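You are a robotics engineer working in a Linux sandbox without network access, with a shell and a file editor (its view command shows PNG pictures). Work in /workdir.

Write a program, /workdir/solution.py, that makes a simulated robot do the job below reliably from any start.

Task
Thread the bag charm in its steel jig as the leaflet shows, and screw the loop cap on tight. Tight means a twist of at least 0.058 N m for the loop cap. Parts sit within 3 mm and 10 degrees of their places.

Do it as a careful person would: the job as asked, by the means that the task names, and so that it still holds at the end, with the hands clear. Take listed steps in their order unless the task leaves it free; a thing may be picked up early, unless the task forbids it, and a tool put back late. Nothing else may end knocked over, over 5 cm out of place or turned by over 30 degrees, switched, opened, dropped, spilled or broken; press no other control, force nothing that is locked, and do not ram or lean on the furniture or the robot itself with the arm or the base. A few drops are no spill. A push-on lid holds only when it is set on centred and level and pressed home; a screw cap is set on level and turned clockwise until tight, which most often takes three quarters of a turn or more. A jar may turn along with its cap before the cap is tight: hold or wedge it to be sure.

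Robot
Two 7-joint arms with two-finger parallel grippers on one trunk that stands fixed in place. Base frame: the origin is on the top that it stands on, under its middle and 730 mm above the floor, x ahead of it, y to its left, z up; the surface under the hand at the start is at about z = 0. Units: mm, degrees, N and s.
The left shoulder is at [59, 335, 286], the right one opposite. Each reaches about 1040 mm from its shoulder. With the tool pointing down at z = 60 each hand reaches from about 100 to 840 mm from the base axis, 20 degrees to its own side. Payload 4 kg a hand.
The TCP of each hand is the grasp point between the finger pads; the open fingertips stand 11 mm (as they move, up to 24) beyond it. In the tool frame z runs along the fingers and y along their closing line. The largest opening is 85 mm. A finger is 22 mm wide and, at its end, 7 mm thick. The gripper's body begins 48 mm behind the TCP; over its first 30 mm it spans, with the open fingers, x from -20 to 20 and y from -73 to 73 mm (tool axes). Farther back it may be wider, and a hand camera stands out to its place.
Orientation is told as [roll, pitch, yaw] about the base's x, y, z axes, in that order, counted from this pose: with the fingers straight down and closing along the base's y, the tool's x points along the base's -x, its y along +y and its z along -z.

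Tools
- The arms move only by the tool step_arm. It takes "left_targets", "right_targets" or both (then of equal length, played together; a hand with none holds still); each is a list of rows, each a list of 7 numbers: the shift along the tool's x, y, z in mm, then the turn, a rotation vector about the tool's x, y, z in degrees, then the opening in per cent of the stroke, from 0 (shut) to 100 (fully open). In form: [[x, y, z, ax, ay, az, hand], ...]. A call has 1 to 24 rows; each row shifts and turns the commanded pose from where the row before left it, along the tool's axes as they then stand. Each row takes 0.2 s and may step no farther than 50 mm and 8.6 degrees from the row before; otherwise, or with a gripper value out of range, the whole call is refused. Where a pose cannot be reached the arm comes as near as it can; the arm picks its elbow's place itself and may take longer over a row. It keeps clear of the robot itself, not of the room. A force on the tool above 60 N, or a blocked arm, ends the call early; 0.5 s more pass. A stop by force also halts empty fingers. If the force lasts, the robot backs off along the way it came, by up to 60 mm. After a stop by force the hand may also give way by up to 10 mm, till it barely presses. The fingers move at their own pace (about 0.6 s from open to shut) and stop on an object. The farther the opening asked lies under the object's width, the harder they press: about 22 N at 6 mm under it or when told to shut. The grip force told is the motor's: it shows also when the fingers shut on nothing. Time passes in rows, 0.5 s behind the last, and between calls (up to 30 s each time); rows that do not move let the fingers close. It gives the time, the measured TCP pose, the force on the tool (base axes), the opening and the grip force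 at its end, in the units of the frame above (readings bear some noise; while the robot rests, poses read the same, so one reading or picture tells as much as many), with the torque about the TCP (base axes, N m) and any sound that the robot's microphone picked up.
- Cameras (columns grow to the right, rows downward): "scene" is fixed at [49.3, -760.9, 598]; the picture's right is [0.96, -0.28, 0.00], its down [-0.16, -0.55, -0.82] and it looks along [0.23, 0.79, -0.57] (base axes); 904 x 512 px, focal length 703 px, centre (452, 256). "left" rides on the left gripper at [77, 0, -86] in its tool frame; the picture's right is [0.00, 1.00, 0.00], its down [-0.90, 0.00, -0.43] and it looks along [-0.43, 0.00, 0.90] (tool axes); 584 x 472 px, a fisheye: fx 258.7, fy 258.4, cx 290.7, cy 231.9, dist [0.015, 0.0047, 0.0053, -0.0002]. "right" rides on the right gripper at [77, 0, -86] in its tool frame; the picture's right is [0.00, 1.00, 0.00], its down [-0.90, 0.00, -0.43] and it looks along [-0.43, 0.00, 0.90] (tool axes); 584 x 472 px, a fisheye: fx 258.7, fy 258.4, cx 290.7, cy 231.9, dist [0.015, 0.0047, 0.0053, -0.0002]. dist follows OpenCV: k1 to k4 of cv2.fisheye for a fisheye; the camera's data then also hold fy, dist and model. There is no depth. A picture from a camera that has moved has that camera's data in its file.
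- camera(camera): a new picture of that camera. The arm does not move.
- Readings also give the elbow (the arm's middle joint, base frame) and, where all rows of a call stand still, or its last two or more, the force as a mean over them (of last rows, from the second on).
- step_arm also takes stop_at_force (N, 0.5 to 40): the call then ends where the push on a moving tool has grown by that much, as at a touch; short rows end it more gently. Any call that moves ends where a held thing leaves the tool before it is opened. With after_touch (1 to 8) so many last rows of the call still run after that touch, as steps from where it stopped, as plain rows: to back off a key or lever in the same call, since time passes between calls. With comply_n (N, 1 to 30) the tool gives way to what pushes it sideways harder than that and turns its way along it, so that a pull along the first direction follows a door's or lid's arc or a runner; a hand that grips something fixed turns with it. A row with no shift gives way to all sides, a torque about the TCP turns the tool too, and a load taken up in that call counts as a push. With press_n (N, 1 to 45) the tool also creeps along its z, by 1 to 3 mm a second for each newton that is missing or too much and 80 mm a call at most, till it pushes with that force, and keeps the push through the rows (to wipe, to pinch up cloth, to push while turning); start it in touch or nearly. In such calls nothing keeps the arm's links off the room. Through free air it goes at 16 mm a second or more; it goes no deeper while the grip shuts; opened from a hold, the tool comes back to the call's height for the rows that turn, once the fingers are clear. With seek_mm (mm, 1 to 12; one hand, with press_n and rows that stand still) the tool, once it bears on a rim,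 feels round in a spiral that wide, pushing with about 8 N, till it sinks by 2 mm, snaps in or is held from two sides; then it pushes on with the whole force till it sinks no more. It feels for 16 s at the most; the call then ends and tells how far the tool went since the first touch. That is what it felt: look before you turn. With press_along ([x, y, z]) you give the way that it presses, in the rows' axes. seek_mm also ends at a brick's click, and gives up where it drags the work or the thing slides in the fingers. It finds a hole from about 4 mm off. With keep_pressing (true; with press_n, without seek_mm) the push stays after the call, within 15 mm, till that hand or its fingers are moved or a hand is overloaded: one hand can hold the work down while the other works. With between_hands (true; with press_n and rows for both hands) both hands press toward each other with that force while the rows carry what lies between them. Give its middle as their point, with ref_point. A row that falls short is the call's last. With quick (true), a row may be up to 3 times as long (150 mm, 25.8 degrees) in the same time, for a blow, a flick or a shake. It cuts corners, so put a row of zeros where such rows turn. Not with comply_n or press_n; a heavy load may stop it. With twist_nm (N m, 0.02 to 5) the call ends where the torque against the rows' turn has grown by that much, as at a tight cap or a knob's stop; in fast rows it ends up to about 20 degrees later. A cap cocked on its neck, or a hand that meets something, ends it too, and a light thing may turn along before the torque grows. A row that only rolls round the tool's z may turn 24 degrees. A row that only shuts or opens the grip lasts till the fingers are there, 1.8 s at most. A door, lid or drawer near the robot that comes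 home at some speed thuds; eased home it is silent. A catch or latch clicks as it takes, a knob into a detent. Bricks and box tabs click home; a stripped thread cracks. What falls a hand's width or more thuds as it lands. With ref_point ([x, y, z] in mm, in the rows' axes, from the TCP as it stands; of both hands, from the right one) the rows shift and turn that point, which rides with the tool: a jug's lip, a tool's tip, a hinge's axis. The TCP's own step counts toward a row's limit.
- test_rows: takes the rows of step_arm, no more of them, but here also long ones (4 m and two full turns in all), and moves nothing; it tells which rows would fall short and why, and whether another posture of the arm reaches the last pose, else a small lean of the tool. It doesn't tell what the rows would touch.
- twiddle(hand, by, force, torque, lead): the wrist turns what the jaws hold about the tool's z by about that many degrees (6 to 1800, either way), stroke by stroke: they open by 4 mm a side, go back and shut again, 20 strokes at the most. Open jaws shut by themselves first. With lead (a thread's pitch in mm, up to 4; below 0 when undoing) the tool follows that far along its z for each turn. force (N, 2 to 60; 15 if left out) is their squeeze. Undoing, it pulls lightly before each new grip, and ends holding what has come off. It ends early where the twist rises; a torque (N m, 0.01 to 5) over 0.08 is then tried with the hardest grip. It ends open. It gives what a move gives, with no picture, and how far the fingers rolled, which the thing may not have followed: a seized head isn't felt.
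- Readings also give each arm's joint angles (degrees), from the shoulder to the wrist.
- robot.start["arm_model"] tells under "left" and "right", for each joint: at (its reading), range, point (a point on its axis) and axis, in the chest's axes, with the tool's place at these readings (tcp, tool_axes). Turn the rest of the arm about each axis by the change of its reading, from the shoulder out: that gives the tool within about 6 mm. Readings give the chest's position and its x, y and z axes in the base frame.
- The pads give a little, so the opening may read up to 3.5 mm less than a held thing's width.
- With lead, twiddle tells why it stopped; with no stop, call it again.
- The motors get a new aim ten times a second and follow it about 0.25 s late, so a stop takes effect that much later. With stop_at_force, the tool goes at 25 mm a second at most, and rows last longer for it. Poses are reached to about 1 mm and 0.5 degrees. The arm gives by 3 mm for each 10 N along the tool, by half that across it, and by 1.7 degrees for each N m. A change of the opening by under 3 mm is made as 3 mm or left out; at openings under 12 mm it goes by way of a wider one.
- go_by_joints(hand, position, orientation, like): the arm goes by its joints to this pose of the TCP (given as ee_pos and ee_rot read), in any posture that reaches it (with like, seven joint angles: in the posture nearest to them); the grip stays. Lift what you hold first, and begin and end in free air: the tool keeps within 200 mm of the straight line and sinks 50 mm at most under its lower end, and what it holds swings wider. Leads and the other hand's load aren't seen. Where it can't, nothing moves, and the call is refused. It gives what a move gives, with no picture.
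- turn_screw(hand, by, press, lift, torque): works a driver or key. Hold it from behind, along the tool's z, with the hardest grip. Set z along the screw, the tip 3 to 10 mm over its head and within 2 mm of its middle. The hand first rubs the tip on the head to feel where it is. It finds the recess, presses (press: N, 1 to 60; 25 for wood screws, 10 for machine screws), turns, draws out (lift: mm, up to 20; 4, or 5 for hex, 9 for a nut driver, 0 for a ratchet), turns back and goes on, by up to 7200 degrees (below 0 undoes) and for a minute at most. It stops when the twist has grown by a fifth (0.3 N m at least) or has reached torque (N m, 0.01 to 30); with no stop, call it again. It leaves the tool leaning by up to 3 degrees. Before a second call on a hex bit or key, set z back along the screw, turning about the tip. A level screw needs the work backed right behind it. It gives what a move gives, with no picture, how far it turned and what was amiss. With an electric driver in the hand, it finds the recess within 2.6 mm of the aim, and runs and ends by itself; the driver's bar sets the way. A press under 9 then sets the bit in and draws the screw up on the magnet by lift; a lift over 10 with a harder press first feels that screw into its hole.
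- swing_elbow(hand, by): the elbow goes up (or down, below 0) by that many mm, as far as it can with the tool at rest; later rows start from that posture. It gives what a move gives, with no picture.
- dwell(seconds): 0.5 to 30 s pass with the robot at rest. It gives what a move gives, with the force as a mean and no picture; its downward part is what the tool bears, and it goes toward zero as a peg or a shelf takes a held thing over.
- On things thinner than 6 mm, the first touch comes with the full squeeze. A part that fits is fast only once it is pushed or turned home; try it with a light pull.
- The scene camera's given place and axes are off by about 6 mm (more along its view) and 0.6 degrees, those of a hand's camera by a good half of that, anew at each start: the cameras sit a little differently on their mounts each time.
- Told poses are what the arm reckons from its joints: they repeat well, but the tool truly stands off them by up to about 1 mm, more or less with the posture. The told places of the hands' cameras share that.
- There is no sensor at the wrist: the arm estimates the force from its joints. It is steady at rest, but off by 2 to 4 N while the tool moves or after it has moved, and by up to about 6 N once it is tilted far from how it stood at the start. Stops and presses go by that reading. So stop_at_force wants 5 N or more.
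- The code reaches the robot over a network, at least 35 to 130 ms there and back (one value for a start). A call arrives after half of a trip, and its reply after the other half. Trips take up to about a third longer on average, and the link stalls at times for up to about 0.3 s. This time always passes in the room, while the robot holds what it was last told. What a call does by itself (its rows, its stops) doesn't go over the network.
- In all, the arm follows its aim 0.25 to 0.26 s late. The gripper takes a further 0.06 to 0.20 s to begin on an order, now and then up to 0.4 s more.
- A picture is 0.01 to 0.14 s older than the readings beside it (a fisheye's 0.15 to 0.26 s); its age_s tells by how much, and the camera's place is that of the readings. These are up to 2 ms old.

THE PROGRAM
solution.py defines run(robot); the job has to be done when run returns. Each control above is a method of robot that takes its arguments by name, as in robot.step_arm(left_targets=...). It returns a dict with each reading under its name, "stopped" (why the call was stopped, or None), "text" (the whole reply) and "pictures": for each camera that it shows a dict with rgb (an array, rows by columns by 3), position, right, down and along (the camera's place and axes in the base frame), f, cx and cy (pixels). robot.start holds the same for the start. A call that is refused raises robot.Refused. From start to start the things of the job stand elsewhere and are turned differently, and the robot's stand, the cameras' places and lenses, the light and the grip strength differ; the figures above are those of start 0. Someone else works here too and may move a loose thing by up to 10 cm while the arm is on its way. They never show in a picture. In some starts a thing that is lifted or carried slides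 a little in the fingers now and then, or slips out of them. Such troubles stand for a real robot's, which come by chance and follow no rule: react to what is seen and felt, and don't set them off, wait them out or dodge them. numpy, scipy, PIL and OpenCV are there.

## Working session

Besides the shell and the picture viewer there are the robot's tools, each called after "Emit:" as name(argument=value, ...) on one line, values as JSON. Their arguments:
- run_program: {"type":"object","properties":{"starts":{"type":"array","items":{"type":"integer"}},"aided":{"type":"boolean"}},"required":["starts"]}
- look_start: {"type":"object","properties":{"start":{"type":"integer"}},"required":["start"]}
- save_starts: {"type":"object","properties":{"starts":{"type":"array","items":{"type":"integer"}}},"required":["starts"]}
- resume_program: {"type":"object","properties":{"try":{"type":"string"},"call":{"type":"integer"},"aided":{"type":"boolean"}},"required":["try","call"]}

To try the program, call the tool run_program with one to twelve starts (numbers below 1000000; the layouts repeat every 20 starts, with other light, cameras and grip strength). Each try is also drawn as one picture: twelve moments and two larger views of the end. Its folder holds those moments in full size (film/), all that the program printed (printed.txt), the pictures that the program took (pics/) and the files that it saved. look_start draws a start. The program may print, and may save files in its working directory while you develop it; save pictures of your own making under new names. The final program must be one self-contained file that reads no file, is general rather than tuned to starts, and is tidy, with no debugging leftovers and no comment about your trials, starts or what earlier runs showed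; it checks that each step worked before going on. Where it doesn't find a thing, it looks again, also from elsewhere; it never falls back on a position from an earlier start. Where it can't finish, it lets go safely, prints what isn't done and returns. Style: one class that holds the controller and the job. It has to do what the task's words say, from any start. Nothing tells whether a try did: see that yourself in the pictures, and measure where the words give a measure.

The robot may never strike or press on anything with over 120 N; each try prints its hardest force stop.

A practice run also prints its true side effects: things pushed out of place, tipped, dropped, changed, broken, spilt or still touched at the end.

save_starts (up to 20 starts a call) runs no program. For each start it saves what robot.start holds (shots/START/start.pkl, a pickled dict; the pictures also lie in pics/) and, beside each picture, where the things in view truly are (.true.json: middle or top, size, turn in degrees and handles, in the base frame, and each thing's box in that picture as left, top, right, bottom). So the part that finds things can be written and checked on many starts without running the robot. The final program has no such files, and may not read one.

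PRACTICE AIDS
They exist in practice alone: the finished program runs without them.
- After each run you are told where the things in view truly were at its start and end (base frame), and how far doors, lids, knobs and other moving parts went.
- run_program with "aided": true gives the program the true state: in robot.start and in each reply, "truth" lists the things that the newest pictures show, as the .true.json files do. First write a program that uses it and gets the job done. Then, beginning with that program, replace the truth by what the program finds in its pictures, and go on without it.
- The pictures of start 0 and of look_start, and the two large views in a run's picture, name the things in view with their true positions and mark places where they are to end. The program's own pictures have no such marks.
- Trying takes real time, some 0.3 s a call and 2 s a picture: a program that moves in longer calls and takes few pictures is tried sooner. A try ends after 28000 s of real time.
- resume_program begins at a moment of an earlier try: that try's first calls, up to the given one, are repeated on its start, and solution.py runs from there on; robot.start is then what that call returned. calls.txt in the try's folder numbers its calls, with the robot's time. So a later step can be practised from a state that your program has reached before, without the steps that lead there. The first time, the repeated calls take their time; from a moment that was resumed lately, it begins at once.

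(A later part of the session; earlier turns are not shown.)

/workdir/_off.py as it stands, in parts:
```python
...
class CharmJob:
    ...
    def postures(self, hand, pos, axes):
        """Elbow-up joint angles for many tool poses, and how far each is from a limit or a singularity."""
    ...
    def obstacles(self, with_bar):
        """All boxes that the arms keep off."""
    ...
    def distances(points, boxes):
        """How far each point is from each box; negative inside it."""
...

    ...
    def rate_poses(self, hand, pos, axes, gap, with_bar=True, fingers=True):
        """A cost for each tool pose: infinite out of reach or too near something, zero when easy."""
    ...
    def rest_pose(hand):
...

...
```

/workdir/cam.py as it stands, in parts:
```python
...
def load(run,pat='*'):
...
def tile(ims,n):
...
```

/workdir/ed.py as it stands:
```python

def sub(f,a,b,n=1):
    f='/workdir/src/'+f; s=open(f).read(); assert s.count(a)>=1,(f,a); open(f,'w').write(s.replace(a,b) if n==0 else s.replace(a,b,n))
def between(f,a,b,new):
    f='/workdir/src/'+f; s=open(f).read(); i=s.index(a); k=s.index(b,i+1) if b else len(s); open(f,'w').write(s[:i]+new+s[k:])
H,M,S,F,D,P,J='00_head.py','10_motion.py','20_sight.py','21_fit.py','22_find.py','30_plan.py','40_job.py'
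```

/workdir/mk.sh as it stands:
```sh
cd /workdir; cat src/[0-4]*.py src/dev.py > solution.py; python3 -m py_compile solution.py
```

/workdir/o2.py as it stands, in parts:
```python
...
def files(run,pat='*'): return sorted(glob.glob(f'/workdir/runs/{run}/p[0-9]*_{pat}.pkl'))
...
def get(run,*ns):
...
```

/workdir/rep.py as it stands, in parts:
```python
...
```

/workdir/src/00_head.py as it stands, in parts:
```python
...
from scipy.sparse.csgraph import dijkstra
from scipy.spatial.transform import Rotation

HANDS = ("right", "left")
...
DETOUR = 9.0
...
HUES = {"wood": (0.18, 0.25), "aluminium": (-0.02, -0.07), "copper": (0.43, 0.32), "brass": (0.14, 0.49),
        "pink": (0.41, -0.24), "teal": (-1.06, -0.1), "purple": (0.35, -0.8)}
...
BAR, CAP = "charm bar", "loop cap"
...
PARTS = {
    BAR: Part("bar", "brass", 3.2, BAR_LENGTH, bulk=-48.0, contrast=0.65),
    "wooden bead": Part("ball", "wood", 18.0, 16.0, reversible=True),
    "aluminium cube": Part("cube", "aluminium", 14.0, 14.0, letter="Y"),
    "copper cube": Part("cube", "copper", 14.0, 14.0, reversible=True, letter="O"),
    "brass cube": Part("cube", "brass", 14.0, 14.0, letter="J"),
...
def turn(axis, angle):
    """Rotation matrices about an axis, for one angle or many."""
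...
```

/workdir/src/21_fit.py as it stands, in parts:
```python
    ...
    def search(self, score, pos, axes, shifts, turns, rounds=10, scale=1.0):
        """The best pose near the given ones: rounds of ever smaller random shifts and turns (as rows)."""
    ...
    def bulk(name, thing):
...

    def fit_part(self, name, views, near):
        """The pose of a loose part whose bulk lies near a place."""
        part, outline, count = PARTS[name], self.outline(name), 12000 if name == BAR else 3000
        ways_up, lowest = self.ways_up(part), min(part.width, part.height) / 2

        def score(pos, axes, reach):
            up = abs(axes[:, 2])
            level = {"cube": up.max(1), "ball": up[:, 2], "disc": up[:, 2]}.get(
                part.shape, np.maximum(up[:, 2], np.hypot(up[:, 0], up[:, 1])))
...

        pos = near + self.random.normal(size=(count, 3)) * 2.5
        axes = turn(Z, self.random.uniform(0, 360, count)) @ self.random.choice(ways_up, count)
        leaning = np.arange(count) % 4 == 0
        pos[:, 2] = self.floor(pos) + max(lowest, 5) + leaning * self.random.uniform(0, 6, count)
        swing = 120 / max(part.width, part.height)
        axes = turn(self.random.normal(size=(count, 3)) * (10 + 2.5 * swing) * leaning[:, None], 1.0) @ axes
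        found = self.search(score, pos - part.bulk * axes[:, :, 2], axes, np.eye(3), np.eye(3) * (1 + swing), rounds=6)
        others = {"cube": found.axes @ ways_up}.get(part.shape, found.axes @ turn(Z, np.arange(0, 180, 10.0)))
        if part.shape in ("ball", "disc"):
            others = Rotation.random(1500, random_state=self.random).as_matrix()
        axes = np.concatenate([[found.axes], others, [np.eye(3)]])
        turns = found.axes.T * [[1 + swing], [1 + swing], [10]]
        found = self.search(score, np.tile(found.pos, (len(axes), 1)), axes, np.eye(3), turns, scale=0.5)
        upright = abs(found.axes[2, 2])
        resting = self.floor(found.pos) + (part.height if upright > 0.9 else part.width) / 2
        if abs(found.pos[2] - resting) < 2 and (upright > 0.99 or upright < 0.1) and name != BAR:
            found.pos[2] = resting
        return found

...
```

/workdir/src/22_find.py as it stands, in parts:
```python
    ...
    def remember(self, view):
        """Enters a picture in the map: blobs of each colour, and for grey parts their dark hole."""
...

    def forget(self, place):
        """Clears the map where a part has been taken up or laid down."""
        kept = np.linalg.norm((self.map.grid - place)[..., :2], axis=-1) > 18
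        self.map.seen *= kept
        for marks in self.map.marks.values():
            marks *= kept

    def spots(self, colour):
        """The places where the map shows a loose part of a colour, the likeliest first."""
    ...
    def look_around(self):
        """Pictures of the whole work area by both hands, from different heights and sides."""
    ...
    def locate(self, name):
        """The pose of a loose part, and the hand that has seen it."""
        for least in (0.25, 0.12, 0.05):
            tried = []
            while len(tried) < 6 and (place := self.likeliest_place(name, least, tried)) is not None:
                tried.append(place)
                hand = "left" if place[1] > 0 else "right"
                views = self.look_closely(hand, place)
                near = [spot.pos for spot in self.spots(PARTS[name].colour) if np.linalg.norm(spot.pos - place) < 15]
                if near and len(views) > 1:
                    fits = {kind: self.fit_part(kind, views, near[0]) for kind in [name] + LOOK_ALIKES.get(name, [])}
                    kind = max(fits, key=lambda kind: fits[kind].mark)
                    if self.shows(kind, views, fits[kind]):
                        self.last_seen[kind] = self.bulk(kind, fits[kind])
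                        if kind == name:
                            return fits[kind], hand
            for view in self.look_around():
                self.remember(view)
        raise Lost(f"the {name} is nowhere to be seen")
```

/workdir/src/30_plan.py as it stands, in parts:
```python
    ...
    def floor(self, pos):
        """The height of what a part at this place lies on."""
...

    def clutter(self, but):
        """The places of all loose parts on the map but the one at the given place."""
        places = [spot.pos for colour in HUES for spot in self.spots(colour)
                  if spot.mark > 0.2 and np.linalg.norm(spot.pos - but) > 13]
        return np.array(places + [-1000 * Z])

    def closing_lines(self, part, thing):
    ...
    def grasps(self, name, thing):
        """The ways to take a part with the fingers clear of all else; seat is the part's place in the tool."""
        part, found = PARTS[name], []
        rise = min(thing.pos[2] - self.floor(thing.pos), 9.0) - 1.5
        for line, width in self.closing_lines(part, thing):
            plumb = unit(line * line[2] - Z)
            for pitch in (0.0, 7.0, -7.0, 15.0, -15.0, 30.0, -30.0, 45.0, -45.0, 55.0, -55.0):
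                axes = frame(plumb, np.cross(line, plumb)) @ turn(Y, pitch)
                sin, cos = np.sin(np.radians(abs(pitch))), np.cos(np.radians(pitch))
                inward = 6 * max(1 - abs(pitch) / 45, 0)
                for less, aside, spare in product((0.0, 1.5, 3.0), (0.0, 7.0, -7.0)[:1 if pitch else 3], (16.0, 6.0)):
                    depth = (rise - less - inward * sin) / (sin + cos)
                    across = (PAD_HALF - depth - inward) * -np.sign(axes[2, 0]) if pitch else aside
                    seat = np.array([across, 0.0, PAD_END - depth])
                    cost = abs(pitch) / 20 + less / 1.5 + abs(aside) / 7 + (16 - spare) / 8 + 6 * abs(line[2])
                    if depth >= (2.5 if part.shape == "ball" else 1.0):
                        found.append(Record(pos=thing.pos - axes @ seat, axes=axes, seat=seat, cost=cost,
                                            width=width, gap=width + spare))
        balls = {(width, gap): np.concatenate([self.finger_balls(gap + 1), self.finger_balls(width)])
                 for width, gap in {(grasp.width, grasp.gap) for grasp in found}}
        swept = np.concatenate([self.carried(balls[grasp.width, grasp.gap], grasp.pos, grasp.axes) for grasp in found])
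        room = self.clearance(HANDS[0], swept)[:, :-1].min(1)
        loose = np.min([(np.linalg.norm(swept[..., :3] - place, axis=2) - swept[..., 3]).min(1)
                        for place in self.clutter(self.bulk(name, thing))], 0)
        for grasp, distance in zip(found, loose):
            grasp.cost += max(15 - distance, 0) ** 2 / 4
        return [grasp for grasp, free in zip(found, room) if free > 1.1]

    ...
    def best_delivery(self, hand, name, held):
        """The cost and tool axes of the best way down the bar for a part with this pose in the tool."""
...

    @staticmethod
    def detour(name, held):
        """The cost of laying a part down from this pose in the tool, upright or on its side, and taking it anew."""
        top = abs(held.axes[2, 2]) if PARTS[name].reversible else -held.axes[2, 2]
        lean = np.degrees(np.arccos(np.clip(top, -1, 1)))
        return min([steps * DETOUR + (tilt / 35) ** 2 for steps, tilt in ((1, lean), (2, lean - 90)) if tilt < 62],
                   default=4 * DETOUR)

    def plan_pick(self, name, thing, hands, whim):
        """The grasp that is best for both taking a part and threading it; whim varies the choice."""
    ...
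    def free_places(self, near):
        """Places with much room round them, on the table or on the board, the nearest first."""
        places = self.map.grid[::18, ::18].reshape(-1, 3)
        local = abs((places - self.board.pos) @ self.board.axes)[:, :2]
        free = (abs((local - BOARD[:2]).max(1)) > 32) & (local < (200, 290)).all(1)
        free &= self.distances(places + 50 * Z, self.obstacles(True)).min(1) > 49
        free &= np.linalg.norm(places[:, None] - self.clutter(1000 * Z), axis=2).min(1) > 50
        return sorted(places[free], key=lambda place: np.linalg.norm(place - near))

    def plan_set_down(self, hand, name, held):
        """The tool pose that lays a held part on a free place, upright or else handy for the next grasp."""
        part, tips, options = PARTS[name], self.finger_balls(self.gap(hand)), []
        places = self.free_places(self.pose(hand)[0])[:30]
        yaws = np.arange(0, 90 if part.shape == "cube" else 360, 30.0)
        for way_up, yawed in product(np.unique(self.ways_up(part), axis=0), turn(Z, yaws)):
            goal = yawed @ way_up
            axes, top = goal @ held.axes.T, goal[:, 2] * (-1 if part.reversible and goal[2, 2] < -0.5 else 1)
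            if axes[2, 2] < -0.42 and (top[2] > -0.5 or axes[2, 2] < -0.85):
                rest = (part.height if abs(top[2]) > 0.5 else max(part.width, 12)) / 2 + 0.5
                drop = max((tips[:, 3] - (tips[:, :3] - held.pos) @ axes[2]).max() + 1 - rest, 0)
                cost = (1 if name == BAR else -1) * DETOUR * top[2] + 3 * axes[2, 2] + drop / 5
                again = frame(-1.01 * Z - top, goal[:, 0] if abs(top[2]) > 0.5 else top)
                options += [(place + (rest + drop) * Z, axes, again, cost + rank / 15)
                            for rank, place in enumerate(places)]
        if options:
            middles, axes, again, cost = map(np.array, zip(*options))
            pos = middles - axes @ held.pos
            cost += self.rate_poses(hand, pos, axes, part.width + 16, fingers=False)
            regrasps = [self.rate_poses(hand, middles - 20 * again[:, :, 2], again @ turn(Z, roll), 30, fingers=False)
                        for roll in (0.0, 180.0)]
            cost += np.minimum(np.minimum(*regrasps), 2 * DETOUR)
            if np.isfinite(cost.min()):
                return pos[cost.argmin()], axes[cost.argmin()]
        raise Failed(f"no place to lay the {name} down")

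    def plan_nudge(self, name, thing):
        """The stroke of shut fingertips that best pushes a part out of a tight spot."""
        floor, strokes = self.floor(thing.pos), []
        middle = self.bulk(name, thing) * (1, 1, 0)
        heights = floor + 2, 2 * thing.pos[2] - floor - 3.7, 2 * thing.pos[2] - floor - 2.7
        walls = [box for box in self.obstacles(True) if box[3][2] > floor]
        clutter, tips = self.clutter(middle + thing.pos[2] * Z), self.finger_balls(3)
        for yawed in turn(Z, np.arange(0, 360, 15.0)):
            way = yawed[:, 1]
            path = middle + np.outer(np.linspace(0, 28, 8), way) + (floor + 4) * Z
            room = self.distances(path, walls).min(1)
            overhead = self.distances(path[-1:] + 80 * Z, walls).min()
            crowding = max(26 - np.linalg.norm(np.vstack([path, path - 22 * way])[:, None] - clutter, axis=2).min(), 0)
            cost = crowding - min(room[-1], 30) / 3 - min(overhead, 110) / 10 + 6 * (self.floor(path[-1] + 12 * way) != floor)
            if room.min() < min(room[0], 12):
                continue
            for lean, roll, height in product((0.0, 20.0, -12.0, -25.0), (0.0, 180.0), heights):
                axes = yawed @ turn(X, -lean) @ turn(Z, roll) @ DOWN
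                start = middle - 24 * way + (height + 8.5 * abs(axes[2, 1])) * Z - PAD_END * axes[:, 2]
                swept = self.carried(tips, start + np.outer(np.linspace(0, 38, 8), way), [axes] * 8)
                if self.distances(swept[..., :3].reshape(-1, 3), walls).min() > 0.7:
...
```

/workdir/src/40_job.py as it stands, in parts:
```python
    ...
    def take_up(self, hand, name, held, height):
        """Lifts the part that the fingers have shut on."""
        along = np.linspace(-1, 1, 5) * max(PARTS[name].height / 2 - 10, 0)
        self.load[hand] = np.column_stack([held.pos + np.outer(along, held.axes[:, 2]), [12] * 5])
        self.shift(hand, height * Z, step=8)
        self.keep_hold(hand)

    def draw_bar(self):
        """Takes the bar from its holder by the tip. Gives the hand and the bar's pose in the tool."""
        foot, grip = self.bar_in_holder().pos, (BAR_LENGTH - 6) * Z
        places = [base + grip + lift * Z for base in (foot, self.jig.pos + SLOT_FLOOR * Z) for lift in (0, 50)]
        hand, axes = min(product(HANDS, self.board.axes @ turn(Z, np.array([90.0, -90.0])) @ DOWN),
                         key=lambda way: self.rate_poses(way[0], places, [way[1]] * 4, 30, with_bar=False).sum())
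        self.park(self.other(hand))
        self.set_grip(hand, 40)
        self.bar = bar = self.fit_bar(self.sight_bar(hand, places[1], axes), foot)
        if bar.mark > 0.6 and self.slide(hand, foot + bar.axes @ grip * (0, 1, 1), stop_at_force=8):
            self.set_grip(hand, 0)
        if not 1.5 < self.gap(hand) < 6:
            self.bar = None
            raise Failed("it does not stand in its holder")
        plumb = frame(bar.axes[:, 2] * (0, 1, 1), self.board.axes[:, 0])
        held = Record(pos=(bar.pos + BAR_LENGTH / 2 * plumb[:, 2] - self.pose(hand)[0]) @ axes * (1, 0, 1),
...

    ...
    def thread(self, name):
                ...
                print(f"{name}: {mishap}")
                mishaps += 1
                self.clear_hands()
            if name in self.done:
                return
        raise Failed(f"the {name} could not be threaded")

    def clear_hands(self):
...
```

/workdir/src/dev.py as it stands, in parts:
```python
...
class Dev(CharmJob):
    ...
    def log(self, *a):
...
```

```bash
cd /workdir && python3 - <<'E'
from ed import *
sub(H,'contrast=0.65','contrast=0.7')
sub(F,'''    def fit_part(self''','''    @staticmethod
    def spine(name):
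        """Points along a part's axis, in its own frame, that lie near all of it."""
        reach = max(PARTS[name].height / 2 - 8, 0)
        return np.outer(np.linspace(-reach, reach, int(reach / 7) + 1), Z)

    def fit_part(self''')
sub(F,'''        others = {"cube": found.axes @ ways_up}.get(part.shape, found.axes @ turn(Z, np.arange(0, 180, 10.0)))
        if part.shape in ("ball", "disc"):
            others = Rotation.random(1500, random_state=self.random).as_matrix()
        axes = np.concatenate([[found.axes], others, [np.eye(3)]])
        turns = found.axes.T * [[1 + swing], [1 + swing], [10]]
        found = self.search(score, np.tile(found.pos, (len(axes), 1)), axes, np.eye(3), turns, scale=0.5)
''','''        others = {"cube": found.axes @ ways_up}.get(part.shape, found.axes @ turn(Z, np.arange(0, 180, 10.0)))
        if part.shape in ("ball", "disc"):
            others = Rotation.random(1500, random_state=self.random).as_matrix()
        places = found.pos + np.outer(np.arange(-21, 22, 1.5) if name == BAR else 0, found.axes[:, 2])
        pos, axes = zip(*product(places, [found.axes, *others, np.eye(3)]))
        found = self.search(score, pos, axes, np.eye(3), found.axes.T * [[1 + swing], [1 + swing], [10]], scale=0.5)
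''')
sub(D,'kind = max(fits, key=lambda kind: fits[kind].mark)','kind = max(fits, key=lambda kind: fits[kind].mark / PARTS[kind].contrast)')
sub(D,'''    def forget(self, place):
        """Clears the map where a part has been taken up or laid down."""
        kept = np.linalg.norm((self.map.grid - place)[..., :2], axis=-1) > 18
        self.map.seen *= kept
        for marks in self.map.marks.values():
            marks *= kept
''','''    def fade_map(self, kept):
        self.map.seen *= kept
        for marks in self.map.marks.values():
            marks *= kept

    def forget(self, place):
        """Clears the map where a part has been taken up or laid down."""
        self.fade_map(np.linalg.norm((self.map.grid - place)[..., :2], axis=-1) > 18)

    def renew_map(self):
        self.fade_map(0.1)
        for view in self.look_around():
            self.remember(view)
''')
sub(D,'''            for view in self.look_around():
                self.remember(view)
        raise Lost''','''            self.renew_map()
        raise Lost''')
sub(P,'''    def clutter(self, but):
        """The places of all loose parts on the map but the one at the given place."""
        places = [spot.pos for colour in HUES for spot in self.spots(colour)
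                  if spot.mark > 0.2 and np.linalg.norm(spot.pos - but) > 13]
        return np.array(places + [-1000 * Z])
''','''    def clutter(self, name=None, thing=None):
        """The places of all loose parts on the map, but for the given one."""
        places = np.array([spot.pos for colour in HUES for spot in self.spots(colour) if spot.mark > 0.2] + [-1000 * Z])
        return places[cdist(places, thing.pos + self.spine(name) @ thing.axes.T).min(1) > 13] if thing else places
''')
sub(P,'for place in self.clutter(self.bulk(name, thing))]','for place in self.clutter(name, thing)]')
sub(P,'np.linalg.norm(places[:, None] - self.clutter(1000 * Z), axis=2).min(1) > 50','cdist(places, self.clutter()).min(1) > 50')
sub(P,'self.clutter(middle + thing.pos[2] * Z)','self.clutter(name, thing)')
sub(P,'max(26 - np.linalg.norm(np.vstack([path, path - 22 * way])[:, None] - clutter, axis=2).min(), 0)','max(26 - cdist(np.vstack([path, path - 22 * way]), clutter).min(), 0)')
sub(P,'''            cost += np.minimum(np.minimum(*regrasps), 2 * DETOUR)
''','''            cost += np.minimum(np.minimum(*regrasps), 2 * DETOUR)
            for point in self.spine(name):
                places = middles + axes @ held.axes @ point
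                crowded = cdist(places, self.clutter()).min(1) < 28
                crowded |= self.distances(places + 20 * Z, self.obstacles(True)).min(1) < 24
                cost += DETOUR * (crowded | (self.floor(places) != self.floor(middles)))
''')
sub(H,'from scipy.spatial.transform','from scipy.spatial.distance import cdist\nfrom scipy.spatial.transform')
sub(J,'''        along = np.linspace(-1, 1, 5) * max(PARTS[name].height / 2 - 10, 0)
        self.load[hand] = np.column_stack([held.pos + np.outer(along, held.axes[:, 2]), [12] * 5])
''','''        self.load[hand] = np.array([(*held.pos + held.axes @ point, 12) for point in self.spine(name)])
''')
sub(J,'''                mishaps += 1
                self.clear_hands()
''','''                mishaps += 1
                self.clear_hands()
                self.renew_map()
''')
E
cat > t_tmp.py <<'E'
from o2 import *
for run,ns in (('021_start16',(189,192,196)),('021_start16',(219,222,225)),('021_start16',(314,317,320)),('021_start16',(344,349,353)),('021_start19',(104,107,110)),('021_start19',(150,153,156)),('021_start18',(236,239,242)),('021_start18',(311,314,318))):
    j,vs=get(run,*ns); 
    for v in vs: j.remember(v)
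    c=np.array([v.T[BAR]['centre'] for v in vs if BAR in v.T][0])
    near=[s.pos for s in j.spots('brass') if 25<np.linalg.norm(s.pos-c)<70][0]
    t=time.time(); f=j.fit_part(BAR,vs,near); print(run,ns,f.pos-c,'%.2f'%f.mark,f.axes[2],'%.1f'%(time.time()-t))
    for h in HANDS:
        p,A=j.rest_pose(h); j.state[h+'_joint angles']=j.postures(h,p,A)[0][0]; j.state[h+'_ee_pos']=p
    gs=[g for g in j.grasps(BAR,f) if g.axes[:,2]@f.axes[:,2]<-0.4]
    seen={}
    for g in gs:
        k=(round(g.axes[:,2]@f.axes[:,2],2),round(g.axes[2,0],1))
        if k not in seen or g.cost<seen[k].cost: seen[k]=g
    for k,g in seen.items():
        held=Record(pos=g.seat,axes=g.axes.T@f.axes)
        print('    ',*k,'g %.1f'%g.cost,*['%s r %.1f d %.1f'%(h,j.rate_poses(h,[g.pos,g.pos-35*g.axes[:,2],g.pos+25*Z],[g.axes]*3,19,fingers=False).max(),j.best_delivery(h,BAR,held)[0]) for h in HANDS]) if ns[0] in(189,219,314) else 0
E
python3 t_tmp.py
```

```text
021_start16 (189, 192, 196) [ 0.23 -0.14  0.43] 2.37 [ 1.   -0.    0.02] 1.8
     -0.51 -0.5 g 1.7 right r inf d inf left r 0.1 d inf
     -0.72 -0.7 g 2.2 right r inf d 2.1 left r inf d 2.0
     -0.83 -0.8 g 2.8 right r inf d 1.3 left r inf d 1.2
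     -0.51 0.5 g 1.7 right r inf d inf left r 0.1 d inf
     -0.72 0.7 g 2.3 right r inf d 3.9 left r inf d 3.9
     -0.83 0.8 g 2.8 right r inf d 2.5 left r inf d 2.5
021_start16 (219, 222, 225) [-0.19  0.06  0.76] 1.62 [ 1.   -0.   -0.04] 1.2
     -0.47 -0.5 g 1.5 right r 0.0 d inf left r 0.0 d inf
     -0.68 -0.7 g 2.2 right r 2.0 d 2.5 left r 2.0 d 2.4
     -0.8 -0.8 g 2.8 right r inf d 1.5 left r inf d 1.4
     -0.47 0.5 g 1.5 right r 1.9 d inf left r 0.0 d inf
     -0.68 0.7 g 2.3 right r inf d 4.4 left r 0.1 d 4.4
     -0.8 0.8 g 2.8 right r inf d 2.9 left r 1.0 d 2.9
021_start16 (314, 317, 320) [-0.35 -1.   -3.3 ] 1.93 [ 0.95 -0.28 -0.13] 1.2
     -0.61 -0.7 g 2.7 right r inf d inf left r inf d inf
     -0.74 -0.8 g 6.6 right r inf d 1.7 left r inf d 2.2
     -0.61 0.7 g 2.7 right r inf d inf left r inf d inf
     -0.74 0.8 g 6.6 right r inf d 3.6 left r inf d 3.6
021_start16 (344, 349, 353) [-0.17  0.49  2.36] 1.38 [-1.    0.05  0.08] 1.5
021_start19 (104, 107, 110) [ 0.34 -0.65  0.7 ] 1.94 [-0.95  0.3  -0.11] 1.4
021_start19 (150, 153, 156) [ 0.71 -0.5   1.  ] 1.96 [-0.94  0.32 -0.11] 1.7
021_start18 (236, 239, 242) [-0.89  0.51 -0.71] 1.81 [ 0.99  0.15 -0.07] 1.7
021_start18 (311, 314, 318) [ 0.55 -0.22  0.42] 2.50 [-0.95 -0.31 -0.05] 1.5
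```

```bash
cd /workdir && cat > t_tmp.py <<'E'
from o2 import *
for run,ns,h in (('021_start16',(161,164,167),'left'),('021_start16',(286,289,292),'left'),('021_start16',(314,317,320),'left')):
    j,vs=get(run,*ns)
    for f in files(run,'look_around')[-8:]: j.remember(view(j,f))
    for v in vs: j.remember(v)
    c=np.array([v.T[BAR]['centre'] for v in vs if BAR in v.T][0])
    near=[s.pos for s in j.spots('brass') if 25<np.linalg.norm(s.pos-c)<70][0]
    f=j.fit_part(BAR,vs,near)
    for hh in HANDS:
        p,A=j.rest_pose(hh); j.state[hh+'_joint angles']=j.postures(hh,p,A)[0][0]; j.state[hh+'_ee_pos']=p
    for it in range(3):
        g=j.plan_pick(BAR,f,HANDS,0); held=Record(pos=g.seat,axes=g.axes.T@f.axes); h=g.hand
        print(f.pos,f.axes[:,2],'plan %.1f'%g.cost,h,g.axes[:,2])
        if g.cost<15: break
        keep=j.state[h+'_ee_pos']; j.state[h+'_ee_pos']=g.pos
        t=time.time(); p,A=j.plan_set_down(h,BAR,held); j.state[h+'_ee_pos']=keep
        f=Record(pos=p+A@held.pos,axes=A@held.axes); print('   t %.1f'%(time.time()-t))
    print()
E
python3 t_tmp.py
```

```text
[210.85  46.22  14.48] [-0.94 -0.34 -0.05] plan 22.2 right [ 0.  0. -1.]
   t 0.4
[266.75 248.29   6.5 ] [ 0.5  -0.87 -0.  ] plan 6.5 right [-0.35  0.61 -0.71]

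[ 305.92 -291.95    5.47] [ 0.5   0.86 -0.04] plan 10.6 left [-0.36 -0.61 -0.71]

[ 231.91 -148.95   14.65] [-0.99 -0.   -0.12] plan 16.7 left [ 0.71  0.   -0.71]
   t 0.5
[  87.49 -220.      8.68] [ 1. -0. -0.] plan 5.5 left [-0.71  0.   -0.71]
```

```bash
cd /workdir && python3 - <<'E'
from ed import *
sub(J,'if bar.mark > 0.6 and','if bar.mark > 0.7 and')
E
sh mk.sh; cat > fin.py <<'E'
import sys,glob,pickle,numpy as np,re
for d in sorted(glob.glob(f'runs/{sys.argv[1]}*'),key=lambda d:int(d.split('start')[1])):
    L=open(d+'/log.txt').read().splitlines(); i=[k for k,l in enumerate(L) if '== tighten' in l]
    if not i: continue
    L=L[i[0]:]; out=[]
    for l in L:
        if 'cap yaw' in l: out.append('y%s/%s'%(l.split()[4],(int(re.search(r'T yaw (-?\d+)',l)[1])%180)))
        elif 'fingers rolled' in l: out.append('tw')
        elif 'feel' in l and float(l.replace(']','').split()[-1])>150: w=l.split(']')[1].split(); out.append('%s|%s'%(w[0],w[1]))
        elif ' tight' in l and 'T yaw' in l: out.append('T%d'%(int(re.search(r'T yaw (-?\d+)',l)[1])%180))
        elif l.startswith('loop cap'): out.append('!'+l[10:30])
    print(d[14:],*out)
E
```

```text
(no output)
```

Emit:
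run_program(starts=[1,4,5,7,10,14,16,17,18,19], aided=true)

```text
start 1: the program ran to its end; ended at 1143 s after 446 calls; force stops 0; side effects: none; picture: runs/022_start1/film.png
truly, at the start (base frame, mm): charm bar middle [328.0, 116.0, 72.0], turned -90.0 degrees; wooden bead middle [92.0, 93.0, 8.0], turned -48.0 degrees; aluminium cube middle [186.0, 226.0, 7.0], turned 134.0 degrees; copper cube middle [266.0, 168.0, 16.0], turned -124.0 degrees; brass cube middle [92.0, -27.0, 7.0], turned 78.0 degrees; pink bead middle [56.0, -226.0, 5.0], turned 33.0 degrees; teal bead middle [45.0, 117.0, 8.0], turned -112.0 degrees; loop cap middle [292.0, 69.0, 16.0], turned -68.0 degrees; leaflet middle [499.0, -6.0, 133.0], turned -90.0 degrees; beading jig middle [236.0, -9.0, 23.0], turned -90.0 degrees; black work board middle [256.0, -9.0, 12.0], turned -90.0 degrees; purple bead middle [194.0, -104.0, 17.0], turned -90.0 degrees; white bead middle [256.0, -164.0, 14.0], turned -90.0 degrees
truly, at the end (base frame, mm): charm bar middle [235.0, -10.0, 84.0], turned -89.0 degrees; wooden bead middle [235.0, -10.0, 65.0], turned 95.0 degrees; aluminium cube middle [235.0, -9.0, 80.0], turned -87.0 degrees; copper cube middle [235.0, -10.0, 94.0], turned 91.0 degrees; brass cube middle [235.0, -9.0, 108.0], turned -90.0 degrees; pink bead middle [235.0, -10.0, 120.0], turned -154.0 degrees; teal bead middle [235.0, -10.0, 132.0], turned -117.0 degrees; loop cap middle [235.0, -10.0, 153.0], turned -86.0 degrees

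start 4: the program ran to its end; ended at 977 s after 395 calls; force stops 0; side effects: none; picture: runs/022_start4/film.png
truly, at the start (base frame, mm): charm bar middle [428.0, 116.0, 72.0], turned -90.0 degrees; wooden bead middle [237.0, 174.0, 9.0], turned 36.0 degrees; aluminium cube middle [274.0, -69.0, 16.0], turned 166.0 degrees; copper cube middle [204.0, -92.0, 7.0], turned 75.0 degrees; brass cube middle [233.0, 131.0, 7.0], turned -170.0 degrees; pink bead middle [334.0, 99.0, 14.0], turned -172.0 degrees; teal bead middle [508.0, -173.0, 8.0], turned 96.0 degrees; loop cap middle [384.0, -127.0, 16.0], turned -80.0 degrees; white bead middle [356.0, -164.0, 14.0], turned -90.0 degrees; leaflet middle [622.0, 15.0, 133.0], turned -89.0 degrees; blue cloth middle [451.0, -468.0, 16.0], its own corners [[498.0, -569.0, 5.0], [446.0, -472.0, 1.0], [360.0, -358.0, 1.0], [518.0, -488.0, 1.0]], 26% lying open; purple bead middle [294.0, -104.0, 17.0], turned -90.0 degrees; beading jig middle [336.0, -9.0, 23.0], turned -90.0 degrees; black work board middle [356.0, -9.0, 12.0], turned -90.0 degrees
truly, at the end (base frame, mm): charm bar middle [336.0, -10.0, 84.0], turned -90.0 degrees; wooden bead middle [336.0, -11.0, 65.0], turned -36.0 degrees; aluminium cube middle [336.0, -10.0, 80.0], turned -1.0 degrees; copper cube middle [336.0, -9.0, 94.0], turned -89.0 degrees; brass cube middle [336.0, -10.0, 108.0], turned -90.0 degrees; pink bead middle [336.0, -10.0, 120.0], turned -16.0 degrees; teal bead middle [336.0, -10.0, 132.0], turned -91.0 degrees; loop cap middle [336.0, -10.0, 153.0], turned -86.0 degrees

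start 5: the program ran to its end; ended at 1161 s after 473 calls; force stops 0; side effects: none; picture: runs/022_start5/film.png
truly, at the start (base frame, mm): charm bar middle [378.0, 166.0, 72.0], turned -90.0 degrees; wooden bead middle [158.0, -22.0, 8.0], turned 124.0 degrees; aluminium cube middle [252.0, 293.0, 7.0], turned 41.0 degrees; copper cube middle [373.0, 43.0, 16.0], turned -136.0 degrees; brass cube middle [385.0, -132.0, 16.0], turned -63.0 degrees; pink bead middle [103.0, 198.0, 5.0], turned 16.0 degrees; teal bead middle [109.0, 61.0, 8.0], turned -22.0 degrees; loop cap middle [205.0, -166.0, 7.0], turned 92.0 degrees; leaflet middle [569.0, 30.0, 133.0], turned -91.0 degrees; beading jig middle [286.0, 41.0, 23.0], turned -90.0 degrees; white bead middle [306.0, -114.0, 14.0], turned -90.0 degrees; black work board middle [306.0, 41.0, 12.0], turned -90.0 degrees; purple bead middle [244.0, -54.0, 17.0], turned -90.0 degrees
truly, at the end (base frame, mm): charm bar middle [285.0, 41.0, 84.0], turned -92.0 degrees; wooden bead middle [286.0, 41.0, 65.0], turned -172.0 degrees; aluminium cube middle [285.0, 41.0, 80.0], turned -2.0 degrees; copper cube middle [285.0, 41.0, 94.0], turned -92.0 degrees; brass cube middle [285.0, 41.0, 108.0], turned 89.0 degrees; pink bead middle [285.0, 41.0, 120.0], turned 30.0 degrees; teal bead middle [285.0, 41.0, 132.0], turned 3.0 degrees; loop cap middle [285.0, 41.0, 153.0], turned -84.0 degrees

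start 7: the program ran to its end; ended at 1006 s after 432 calls; force stops 0; side effects: none; picture: runs/022_start7/film.png
truly, at the start (base frame, mm): charm bar middle [278.0, 166.0, 72.0], turned -90.0 degrees; wooden bead middle [311.0, -201.0, 8.0], turned 72.0 degrees; aluminium cube middle [81.0, 77.0, 7.0], turned -117.0 degrees; copper cube middle [103.0, -91.0, 16.0], turned 70.0 degrees; brass cube middle [119.0, 42.0, 16.0], turned -58.0 degrees; pink bead middle [132.0, 260.0, 5.0], turned 98.0 degrees; teal bead middle [284.0, -106.0, 17.0], turned -141.0 degrees; loop cap middle [274.0, 74.0, 16.0], turned -1.0 degrees; leaflet middle [451.0, 75.0, 133.0], turned -85.0 degrees; white bead middle [206.0, -114.0, 14.0], turned -90.0 degrees; beading jig middle [186.0, 41.0, 23.0], turned -90.0 degrees; black work board middle [206.0, 41.0, 12.0], turned -90.0 degrees; purple bead middle [144.0, -54.0, 17.0], turned -90.0 degrees
truly, at the end (base frame, mm): charm bar middle [186.0, 41.0, 84.0], turned -91.0 degrees; wooden bead middle [185.0, 41.0, 65.0], turned 106.0 degrees; aluminium cube middle [186.0, 41.0, 80.0], turned -1.0 degrees; copper cube middle [186.0, 42.0, 94.0], turned -1.0 degrees; brass cube middle [186.0, 42.0, 108.0], turned 179.0 degrees; pink bead middle [186.0, 42.0, 120.0], turned -65.0 degrees; teal bead middle [186.0, 42.0, 132.0], turned 146.0 degrees; loop cap middle [186.0, 41.0, 153.0], turned -122.0 degrees

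start 10: the program ran to its end; ended at 1489 s after 602 calls; force stops 0; side effects: none; picture: runs/022_start10/film.png
truly, at the start (base frame, mm): charm bar middle [428.0, 166.0, 72.0], turned -90.0 degrees; wooden bead middle [452.0, 51.0, 17.0], turned 93.0 degrees; aluminium cube middle [215.0, 130.0, 7.0], turned -50.0 degrees; copper cube middle [244.0, -187.0, 7.0], turned -119.0 degrees; brass cube middle [424.0, -119.0, 16.0], turned -55.0 degrees; pink bead middle [414.0, -8.0, 14.0], turned 60.0 degrees; teal bead middle [374.0, 160.0, 17.0], turned -46.0 degrees; loop cap middle [260.0, 194.0, 16.0], turned -17.0 degrees; white bead middle [356.0, -114.0, 14.0], turned -90.0 degrees; leaflet middle [605.0, 47.0, 133.0], turned -97.0 degrees; purple bead middle [294.0, -54.0, 17.0], turned -90.0 degrees; beading jig middle [336.0, 41.0, 23.0], turned -90.0 degrees; black work board middle [356.0, 41.0, 12.0], turned -90.0 degrees; blue cloth middle [451.0, -418.0, 16.0], its own corners [[498.0, -519.0, 5.0], [446.0, -422.0, 1.0], [360.0, -308.0, 1.0], [518.0, -438.0, 1.0]], 26% lying open
truly, at the end (base frame, mm): charm bar middle [336.0, 41.0, 84.0], turned -92.0 degrees; wooden bead middle [336.0, 42.0, 65.0], turned -128.0 degrees; aluminium cube middle [336.0, 42.0, 80.0], turned -93.0 degrees; copper cube middle [337.0, 41.0, 94.0], turned 88.0 degrees; brass cube middle [337.0, 41.0, 108.0], turned -92.0 degrees; pink bead middle [337.0, 41.0, 120.0], turned -35.0 degrees; teal bead middle [337.0, 41.0, 132.0], turned -37.0 degrees; loop cap middle [336.0, 41.0, 153.0], turned -84.0 degrees

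start 14: the program ran to its end; ended at 1193 s after 520 calls; force stops 0; side effects: none; picture: runs/022_start14/film.png
truly, at the start (base frame, mm): charm bar middle [278.0, 166.0, 72.0], turned -90.0 degrees; wooden bead middle [297.0, -93.0, 17.0], turned 140.0 degrees; aluminium cube middle [52.0, 112.0, 7.0], turned 73.0 degrees; copper cube middle [315.0, 53.0, 16.0], turned -158.0 degrees; brass cube middle [311.0, 155.0, 16.0], turned 136.0 degrees; pink bead middle [103.0, -9.0, 14.0], turned -109.0 degrees; teal bead middle [218.0, -55.0, 17.0], turned -130.0 degrees; loop cap middle [337.0, 215.0, 7.0], turned 10.0 degrees; leaflet middle [466.0, 88.0, 133.0], turned -91.0 degrees; black work board middle [206.0, 41.0, 12.0], turned -90.0 degrees; beading jig middle [186.0, 41.0, 23.0], turned -90.0 degrees; white bead middle [206.0, -114.0, 14.0], turned -90.0 degrees; purple bead middle [144.0, -54.0, 17.0], turned -90.0 degrees
truly, at the end (base frame, mm): charm bar middle [185.0, 42.0, 84.0], turned -90.0 degrees; wooden bead middle [184.0, 41.0, 65.0], turned 173.0 degrees; aluminium cube middle [184.0, 41.0, 80.0], turned 178.0 degrees; copper cube middle [185.0, 42.0, 94.0], turned 180.0 degrees; brass cube middle [185.0, 41.0, 108.0], turned 0.0 degrees; pink bead middle [185.0, 41.0, 120.0], turned 163.0 degrees; teal bead middle [185.0, 42.0, 132.0], turned 44.0 degrees; loop cap middle [185.0, 42.0, 153.0], turned -86.0 degrees

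start 16: the program ran to its end; ended at 1137 s after 452 calls; force stops 0; side effects: none; picture: runs/022_start16/film.png
truly, at the start (base frame, mm): charm bar middle [328.0, 116.0, 72.0], turned -90.0 degrees; wooden bead middle [225.0, -275.0, 8.0], turned -145.0 degrees; aluminium cube middle [215.0, 244.0, 7.0], turned -165.0 degrees; copper cube middle [356.0, 165.0, 16.0], turned -39.0 degrees; brass cube middle [293.0, -145.0, 16.0], turned 2.0 degrees; pink bead middle [126.0, 207.0, 5.0], turned -73.0 degrees; teal bead middle [291.0, -242.0, 8.0], turned 32.0 degrees; loop cap middle [177.0, -213.0, 7.0], turned -149.0 degrees; leaflet middle [513.0, -39.0, 133.0], turned -90.0 degrees; white bead middle [256.0, -164.0, 14.0], turned -90.0 degrees; black work board middle [256.0, -9.0, 12.0], turned -90.0 degrees; beading jig middle [236.0, -9.0, 23.0], turned -90.0 degrees; purple bead middle [194.0, -104.0, 17.0], turned -90.0 degrees; blue cloth middle [351.0, -469.0, 16.0], its own corners [[398.0, -569.0, 5.0], [346.0, -472.0, 1.0], [260.0, -358.0, 1.0], [418.0, -488.0, 1.0]], 26% lying open
truly, at the end (base frame, mm): charm bar middle [234.0, -10.0, 84.0], turned -94.0 degrees; wooden bead middle [234.0, -11.0, 65.0], turned -137.0 degrees; aluminium cube middle [234.0, -10.0, 80.0], turned -94.0 degrees; copper cube middle [234.0, -10.0, 94.0], turned 87.0 degrees; brass cube middle [234.0, -10.0, 108.0], turned -1.0 degrees; pink bead middle [234.0, -10.0, 120.0], turned -116.0 degrees; teal bead middle [234.0, -10.0, 132.0], turned 114.0 degrees; loop cap middle [234.0, -10.0, 153.0], turned -97.0 degrees

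start 17: the program ran to its end; ended at 1147 s after 476 calls; force stops 0; side effects: none; picture: runs/022_start17/film.png
truly, at the start (base frame, mm): charm bar middle [378.0, 166.0, 72.0], turned -90.0 degrees; wooden bead middle [158.0, -184.0, 8.0], turned -137.0 degrees; aluminium cube middle [104.0, 146.0, 7.0], turned -85.0 degrees; copper cube middle [351.0, -56.0, 16.0], turned 99.0 degrees; brass cube middle [326.0, -235.0, 7.0], turned 159.0 degrees; pink bead middle [214.0, 28.0, 14.0], turned -141.0 degrees; teal bead middle [107.0, 107.0, 8.0], turned 88.0 degrees; loop cap middle [172.0, 124.0, 7.0], turned 174.0 degrees; leaflet middle [566.0, 27.0, 133.0], turned -91.0 degrees; white bead middle [306.0, -114.0, 14.0], turned -90.0 degrees; purple bead middle [244.0, -54.0, 17.0], turned -90.0 degrees; beading jig middle [286.0, 41.0, 23.0], turned -90.0 degrees; black work board middle [306.0, 41.0, 12.0], turned -90.0 degrees
truly, at the end (base frame, mm): charm bar middle [286.0, 40.0, 84.0], turned -92.0 degrees; wooden bead middle [286.0, 41.0, 65.0], turned 26.0 degrees; aluminium cube middle [286.0, 41.0, 80.0], turned 177.0 degrees; copper cube middle [286.0, 41.0, 94.0], turned 87.0 degrees; brass cube middle [286.0, 41.0, 108.0], turned -3.0 degrees; pink bead middle [286.0, 40.0, 120.0], turned -138.0 degrees; teal bead middle [286.0, 41.0, 132.0], turned 177.0 degrees; loop cap middle [286.0, 40.0, 153.0], turned -84.0 degrees

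start 18: the program ran to its end; ended at 1009 s after 419 calls; force stops 0; side effects: none; picture: runs/022_start18/film.png
truly, at the start (base frame, mm): charm bar middle [328.0, 66.0, 72.0], turned -90.0 degrees; wooden bead middle [128.0, 62.0, 8.0], turned -48.0 degrees; aluminium cube middle [99.0, -29.0, 7.0], turned -59.0 degrees; copper cube middle [386.0, 190.0, 7.0], turned 55.0 degrees; brass cube middle [348.0, -53.0, 16.0], turned -38.0 degrees; pink bead middle [260.0, 8.0, 14.0], turned 37.0 degrees; teal bead middle [162.0, -91.0, 17.0], turned 117.0 degrees; loop cap middle [107.0, -181.0, 7.0], turned 60.0 degrees; leaflet middle [524.0, -80.0, 133.0], turned -92.0 degrees; blue cloth middle [351.0, -518.0, 16.0], its own corners [[398.0, -619.0, 5.0], [346.0, -522.0, 1.0], [260.0, -408.0, 1.0], [418.0, -538.0, 1.0]], 26% lying open; black work board middle [256.0, -59.0, 12.0], turned -90.0 degrees; beading jig middle [236.0, -59.0, 23.0], turned -90.0 degrees; white bead middle [256.0, -214.0, 14.0], turned -90.0 degrees; purple bead middle [194.0, -154.0, 17.0], turned -90.0 degrees
truly, at the end (base frame, mm): charm bar middle [236.0, -59.0, 84.0], turned -89.0 degrees; wooden bead middle [237.0, -59.0, 65.0], turned 39.0 degrees; aluminium cube middle [236.0, -60.0, 80.0], turned -90.0 degrees; copper cube middle [236.0, -59.0, 94.0], turned 89.0 degrees; brass cube middle [236.0, -59.0, 108.0], turned -1.0 degrees; pink bead middle [236.0, -59.0, 120.0], turned 29.0 degrees; teal bead middle [236.0, -59.0, 132.0], turned 112.0 degrees; loop cap middle [236.0, -59.0, 153.0], turned -86.0 degrees

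start 19: the program ran to its end; ended at 1075 s after 455 calls; force stops 0; side effects: none; picture: runs/022_start19/film.png
truly, at the start (base frame, mm): charm bar middle [378.0, 166.0, 72.0], turned -90.0 degrees; wooden bead middle [170.0, -50.0, 8.0], turned -173.0 degrees; aluminium cube middle [291.0, -83.0, 16.0], turned -91.0 degrees; copper cube middle [440.0, 121.0, 7.0], turned 173.0 degrees; brass cube middle [338.0, -105.0, 16.0], turned 150.0 degrees; pink bead middle [359.0, 328.0, 5.0], turned 18.0 degrees; teal bead middle [211.0, 209.0, 17.0], turned 160.0 degrees; loop cap middle [244.0, 110.0, 16.0], turned 49.0 degrees; leaflet middle [572.0, 59.0, 133.0], turned -88.0 degrees; white bead middle [306.0, -114.0, 14.0], turned -90.0 degrees; purple bead middle [244.0, -54.0, 17.0], turned -90.0 degrees; beading jig middle [286.0, 41.0, 23.0], turned -90.0 degrees; black work board middle [306.0, 41.0, 12.0], turned -90.0 degrees; blue cloth middle [401.0, -418.0, 16.0], its own corners [[448.0, -519.0, 5.0], [396.0, -422.0, 1.0], [310.0, -308.0, 1.0], [468.0, -438.0, 1.0]], 26% lying open
truly, at the end (base frame, mm): charm bar middle [286.0, 42.0, 84.0], turned -92.0 degrees; wooden bead middle [286.0, 42.0, 65.0], turned -117.0 degrees; aluminium cube middle [286.0, 42.0, 80.0], turned -3.0 degrees; copper cube middle [286.0, 43.0, 94.0], turned 87.0 degrees; brass cube middle [286.0, 42.0, 108.0], turned 87.0 degrees; pink bead middle [286.0, 42.0, 120.0], turned -88.0 degrees; teal bead middle [286.0, 42.0, 132.0], turned 112.0 degrees; loop cap middle [286.0, 42.0, 153.0], turned -118.0 degrees
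```

```bash
cd /workdir && python3 rep.py 022 14; python3 fin.py 022
```

```text
# 022_start1 446 1142 END cpu 43
    334 784 SETDOWN ([307., 243., 7]), 'T yaw 29 tilt 90') [0.1 0.1 -1]
    The charm is threaded and its cap is tight.
# 022_start4 395 977 END cpu 34
    The charm is threaded and its cap is tight.
# 022_start5 473 1161 END cpu 46
    copper cube: it no longer lies where it was seen
    359 818 NUDGE [210.7 -166.3 7] ([205., -174., 7]), 'T yaw 92 tilt 90')
    The charm is threaded and its cap is tight.
# 022_start7 432 1006 END cpu 40
    122 263 NUDGE [81.7 76.6 7] ([62., 98., 7]), 'T yaw -135 tilt 0')
    The charm is threaded and its cap is tight.
# 022_start10 600 1488 END cpu 63
     HEARD 130 thud
    aluminium cube: the left arm was stopped on its way (stopped (left hand): the held thing left the tool)
    aluminium cube: it no longer lies where it was seen
    The charm is threaded and its cap is tight.
# 022_start14 519 1193 END cpu 47
    99 208 shows seated False col 0.07 [183.8 41.5 65] m 0.74 tilt 0 yaw -1 err [27.8 189.5 47] T yaw -26 tilt 108
    103 223 shows seated False col 0.08 [184.7 48.5 64.7] m 0.49 tilt 0 yaw 0 err [28.7 196.5 46.7] T yaw -26 tilt 108
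    106 232 shows seated False col 0.13 [183.7 39.8 64.9] m 0.34 tilt 0 yaw 1 err [27.7 187.8 46.9] T yaw -26 tilt 108
    wooden bead: it is not in its place
    400 835 SETDOWN ([217., 292., 7]), 'T yaw 0 tilt 90') [-0.1 0 -1]
    The charm is threaded and its cap is tight.
# 022_start16 451 1137 END cpu 44
    wooden bead: it no longer lies where it was seen
    The charm is threaded and its cap is tight.
# 022_start17 475 1147 END cpu 43
     HEARD 323 thud
    327 693 shows seated False col 0.00 [280 41.7 150] m 1.43 tilt 0 yaw -139 err [-118 242.7 143] T yaw 172 tilt 90
    330 698 shows seated False col 0.00 [283.9 36.7 149.8] m 1.21 tilt 0 yaw 71 err [-114.1 237.7 142.8] T yaw 172 tilt 90
    333 703 shows seated False col 0.00 [285.2 47.5 150] m 0.07 tilt 0 yaw 146 err [-112.8 248.5 143] T yaw 172 tilt 90
    loop cap: it is not in its place
    The charm is threaded and its cap is tight.
# 022_start18 419 1009 END cpu 36
    The charm is threaded and its cap is tight.
# 022_start19 454 1075 END cpu 42
    334 709 SETDOWN ([277., 151., 16]), 'T yaw -59 tilt 90') [-0 -0.2 -1]
    The charm is threaded and its cap is tight.
1 T145 tw y-56/129 y131/129 -0.05|3.8 0.17|3.8 T94 y89/94
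4 T138 tw y-48/132 y-49/132 -0.01|4.1 0.16|4.1 T94 y88/94
5 T149 tw y-48/135 y-40/135 0.03|4.0 0.1|4.9 T96 y96/96
7 T140 tw y-41/132 y132/132 0.19|4.0 0.23|4.0 0.23|4.0 0.19|4.4 0.31|4.4 T58 y64/58
10 T156 tw y-29/145 y-28/145 -0.01|4.2 0.27|4.9 T96 y177/96
14 T131 tw y-19/126 y-52/126 0.08|4.0 0.19|4.3 T94 y-88/94
16 T96 tw y-47/131 y129/131 0.35|4.0 0.29|4.4 0.34|4.8 T83 y86/83
17 T148 tw y133/135 y-43/135 0.15|3.8 0.26|4.9 T96 y93/96
18 T136 tw y-69/127 y-51/127 -0.03|4.1 0.09|4.1 T94 y89/94
19 T152 tw y-37/143 y-41/143 0.11|4.0 0.1|4.4 0.16|4.4 0.12|4.4 0.0|5.2 T62 y65/62
```

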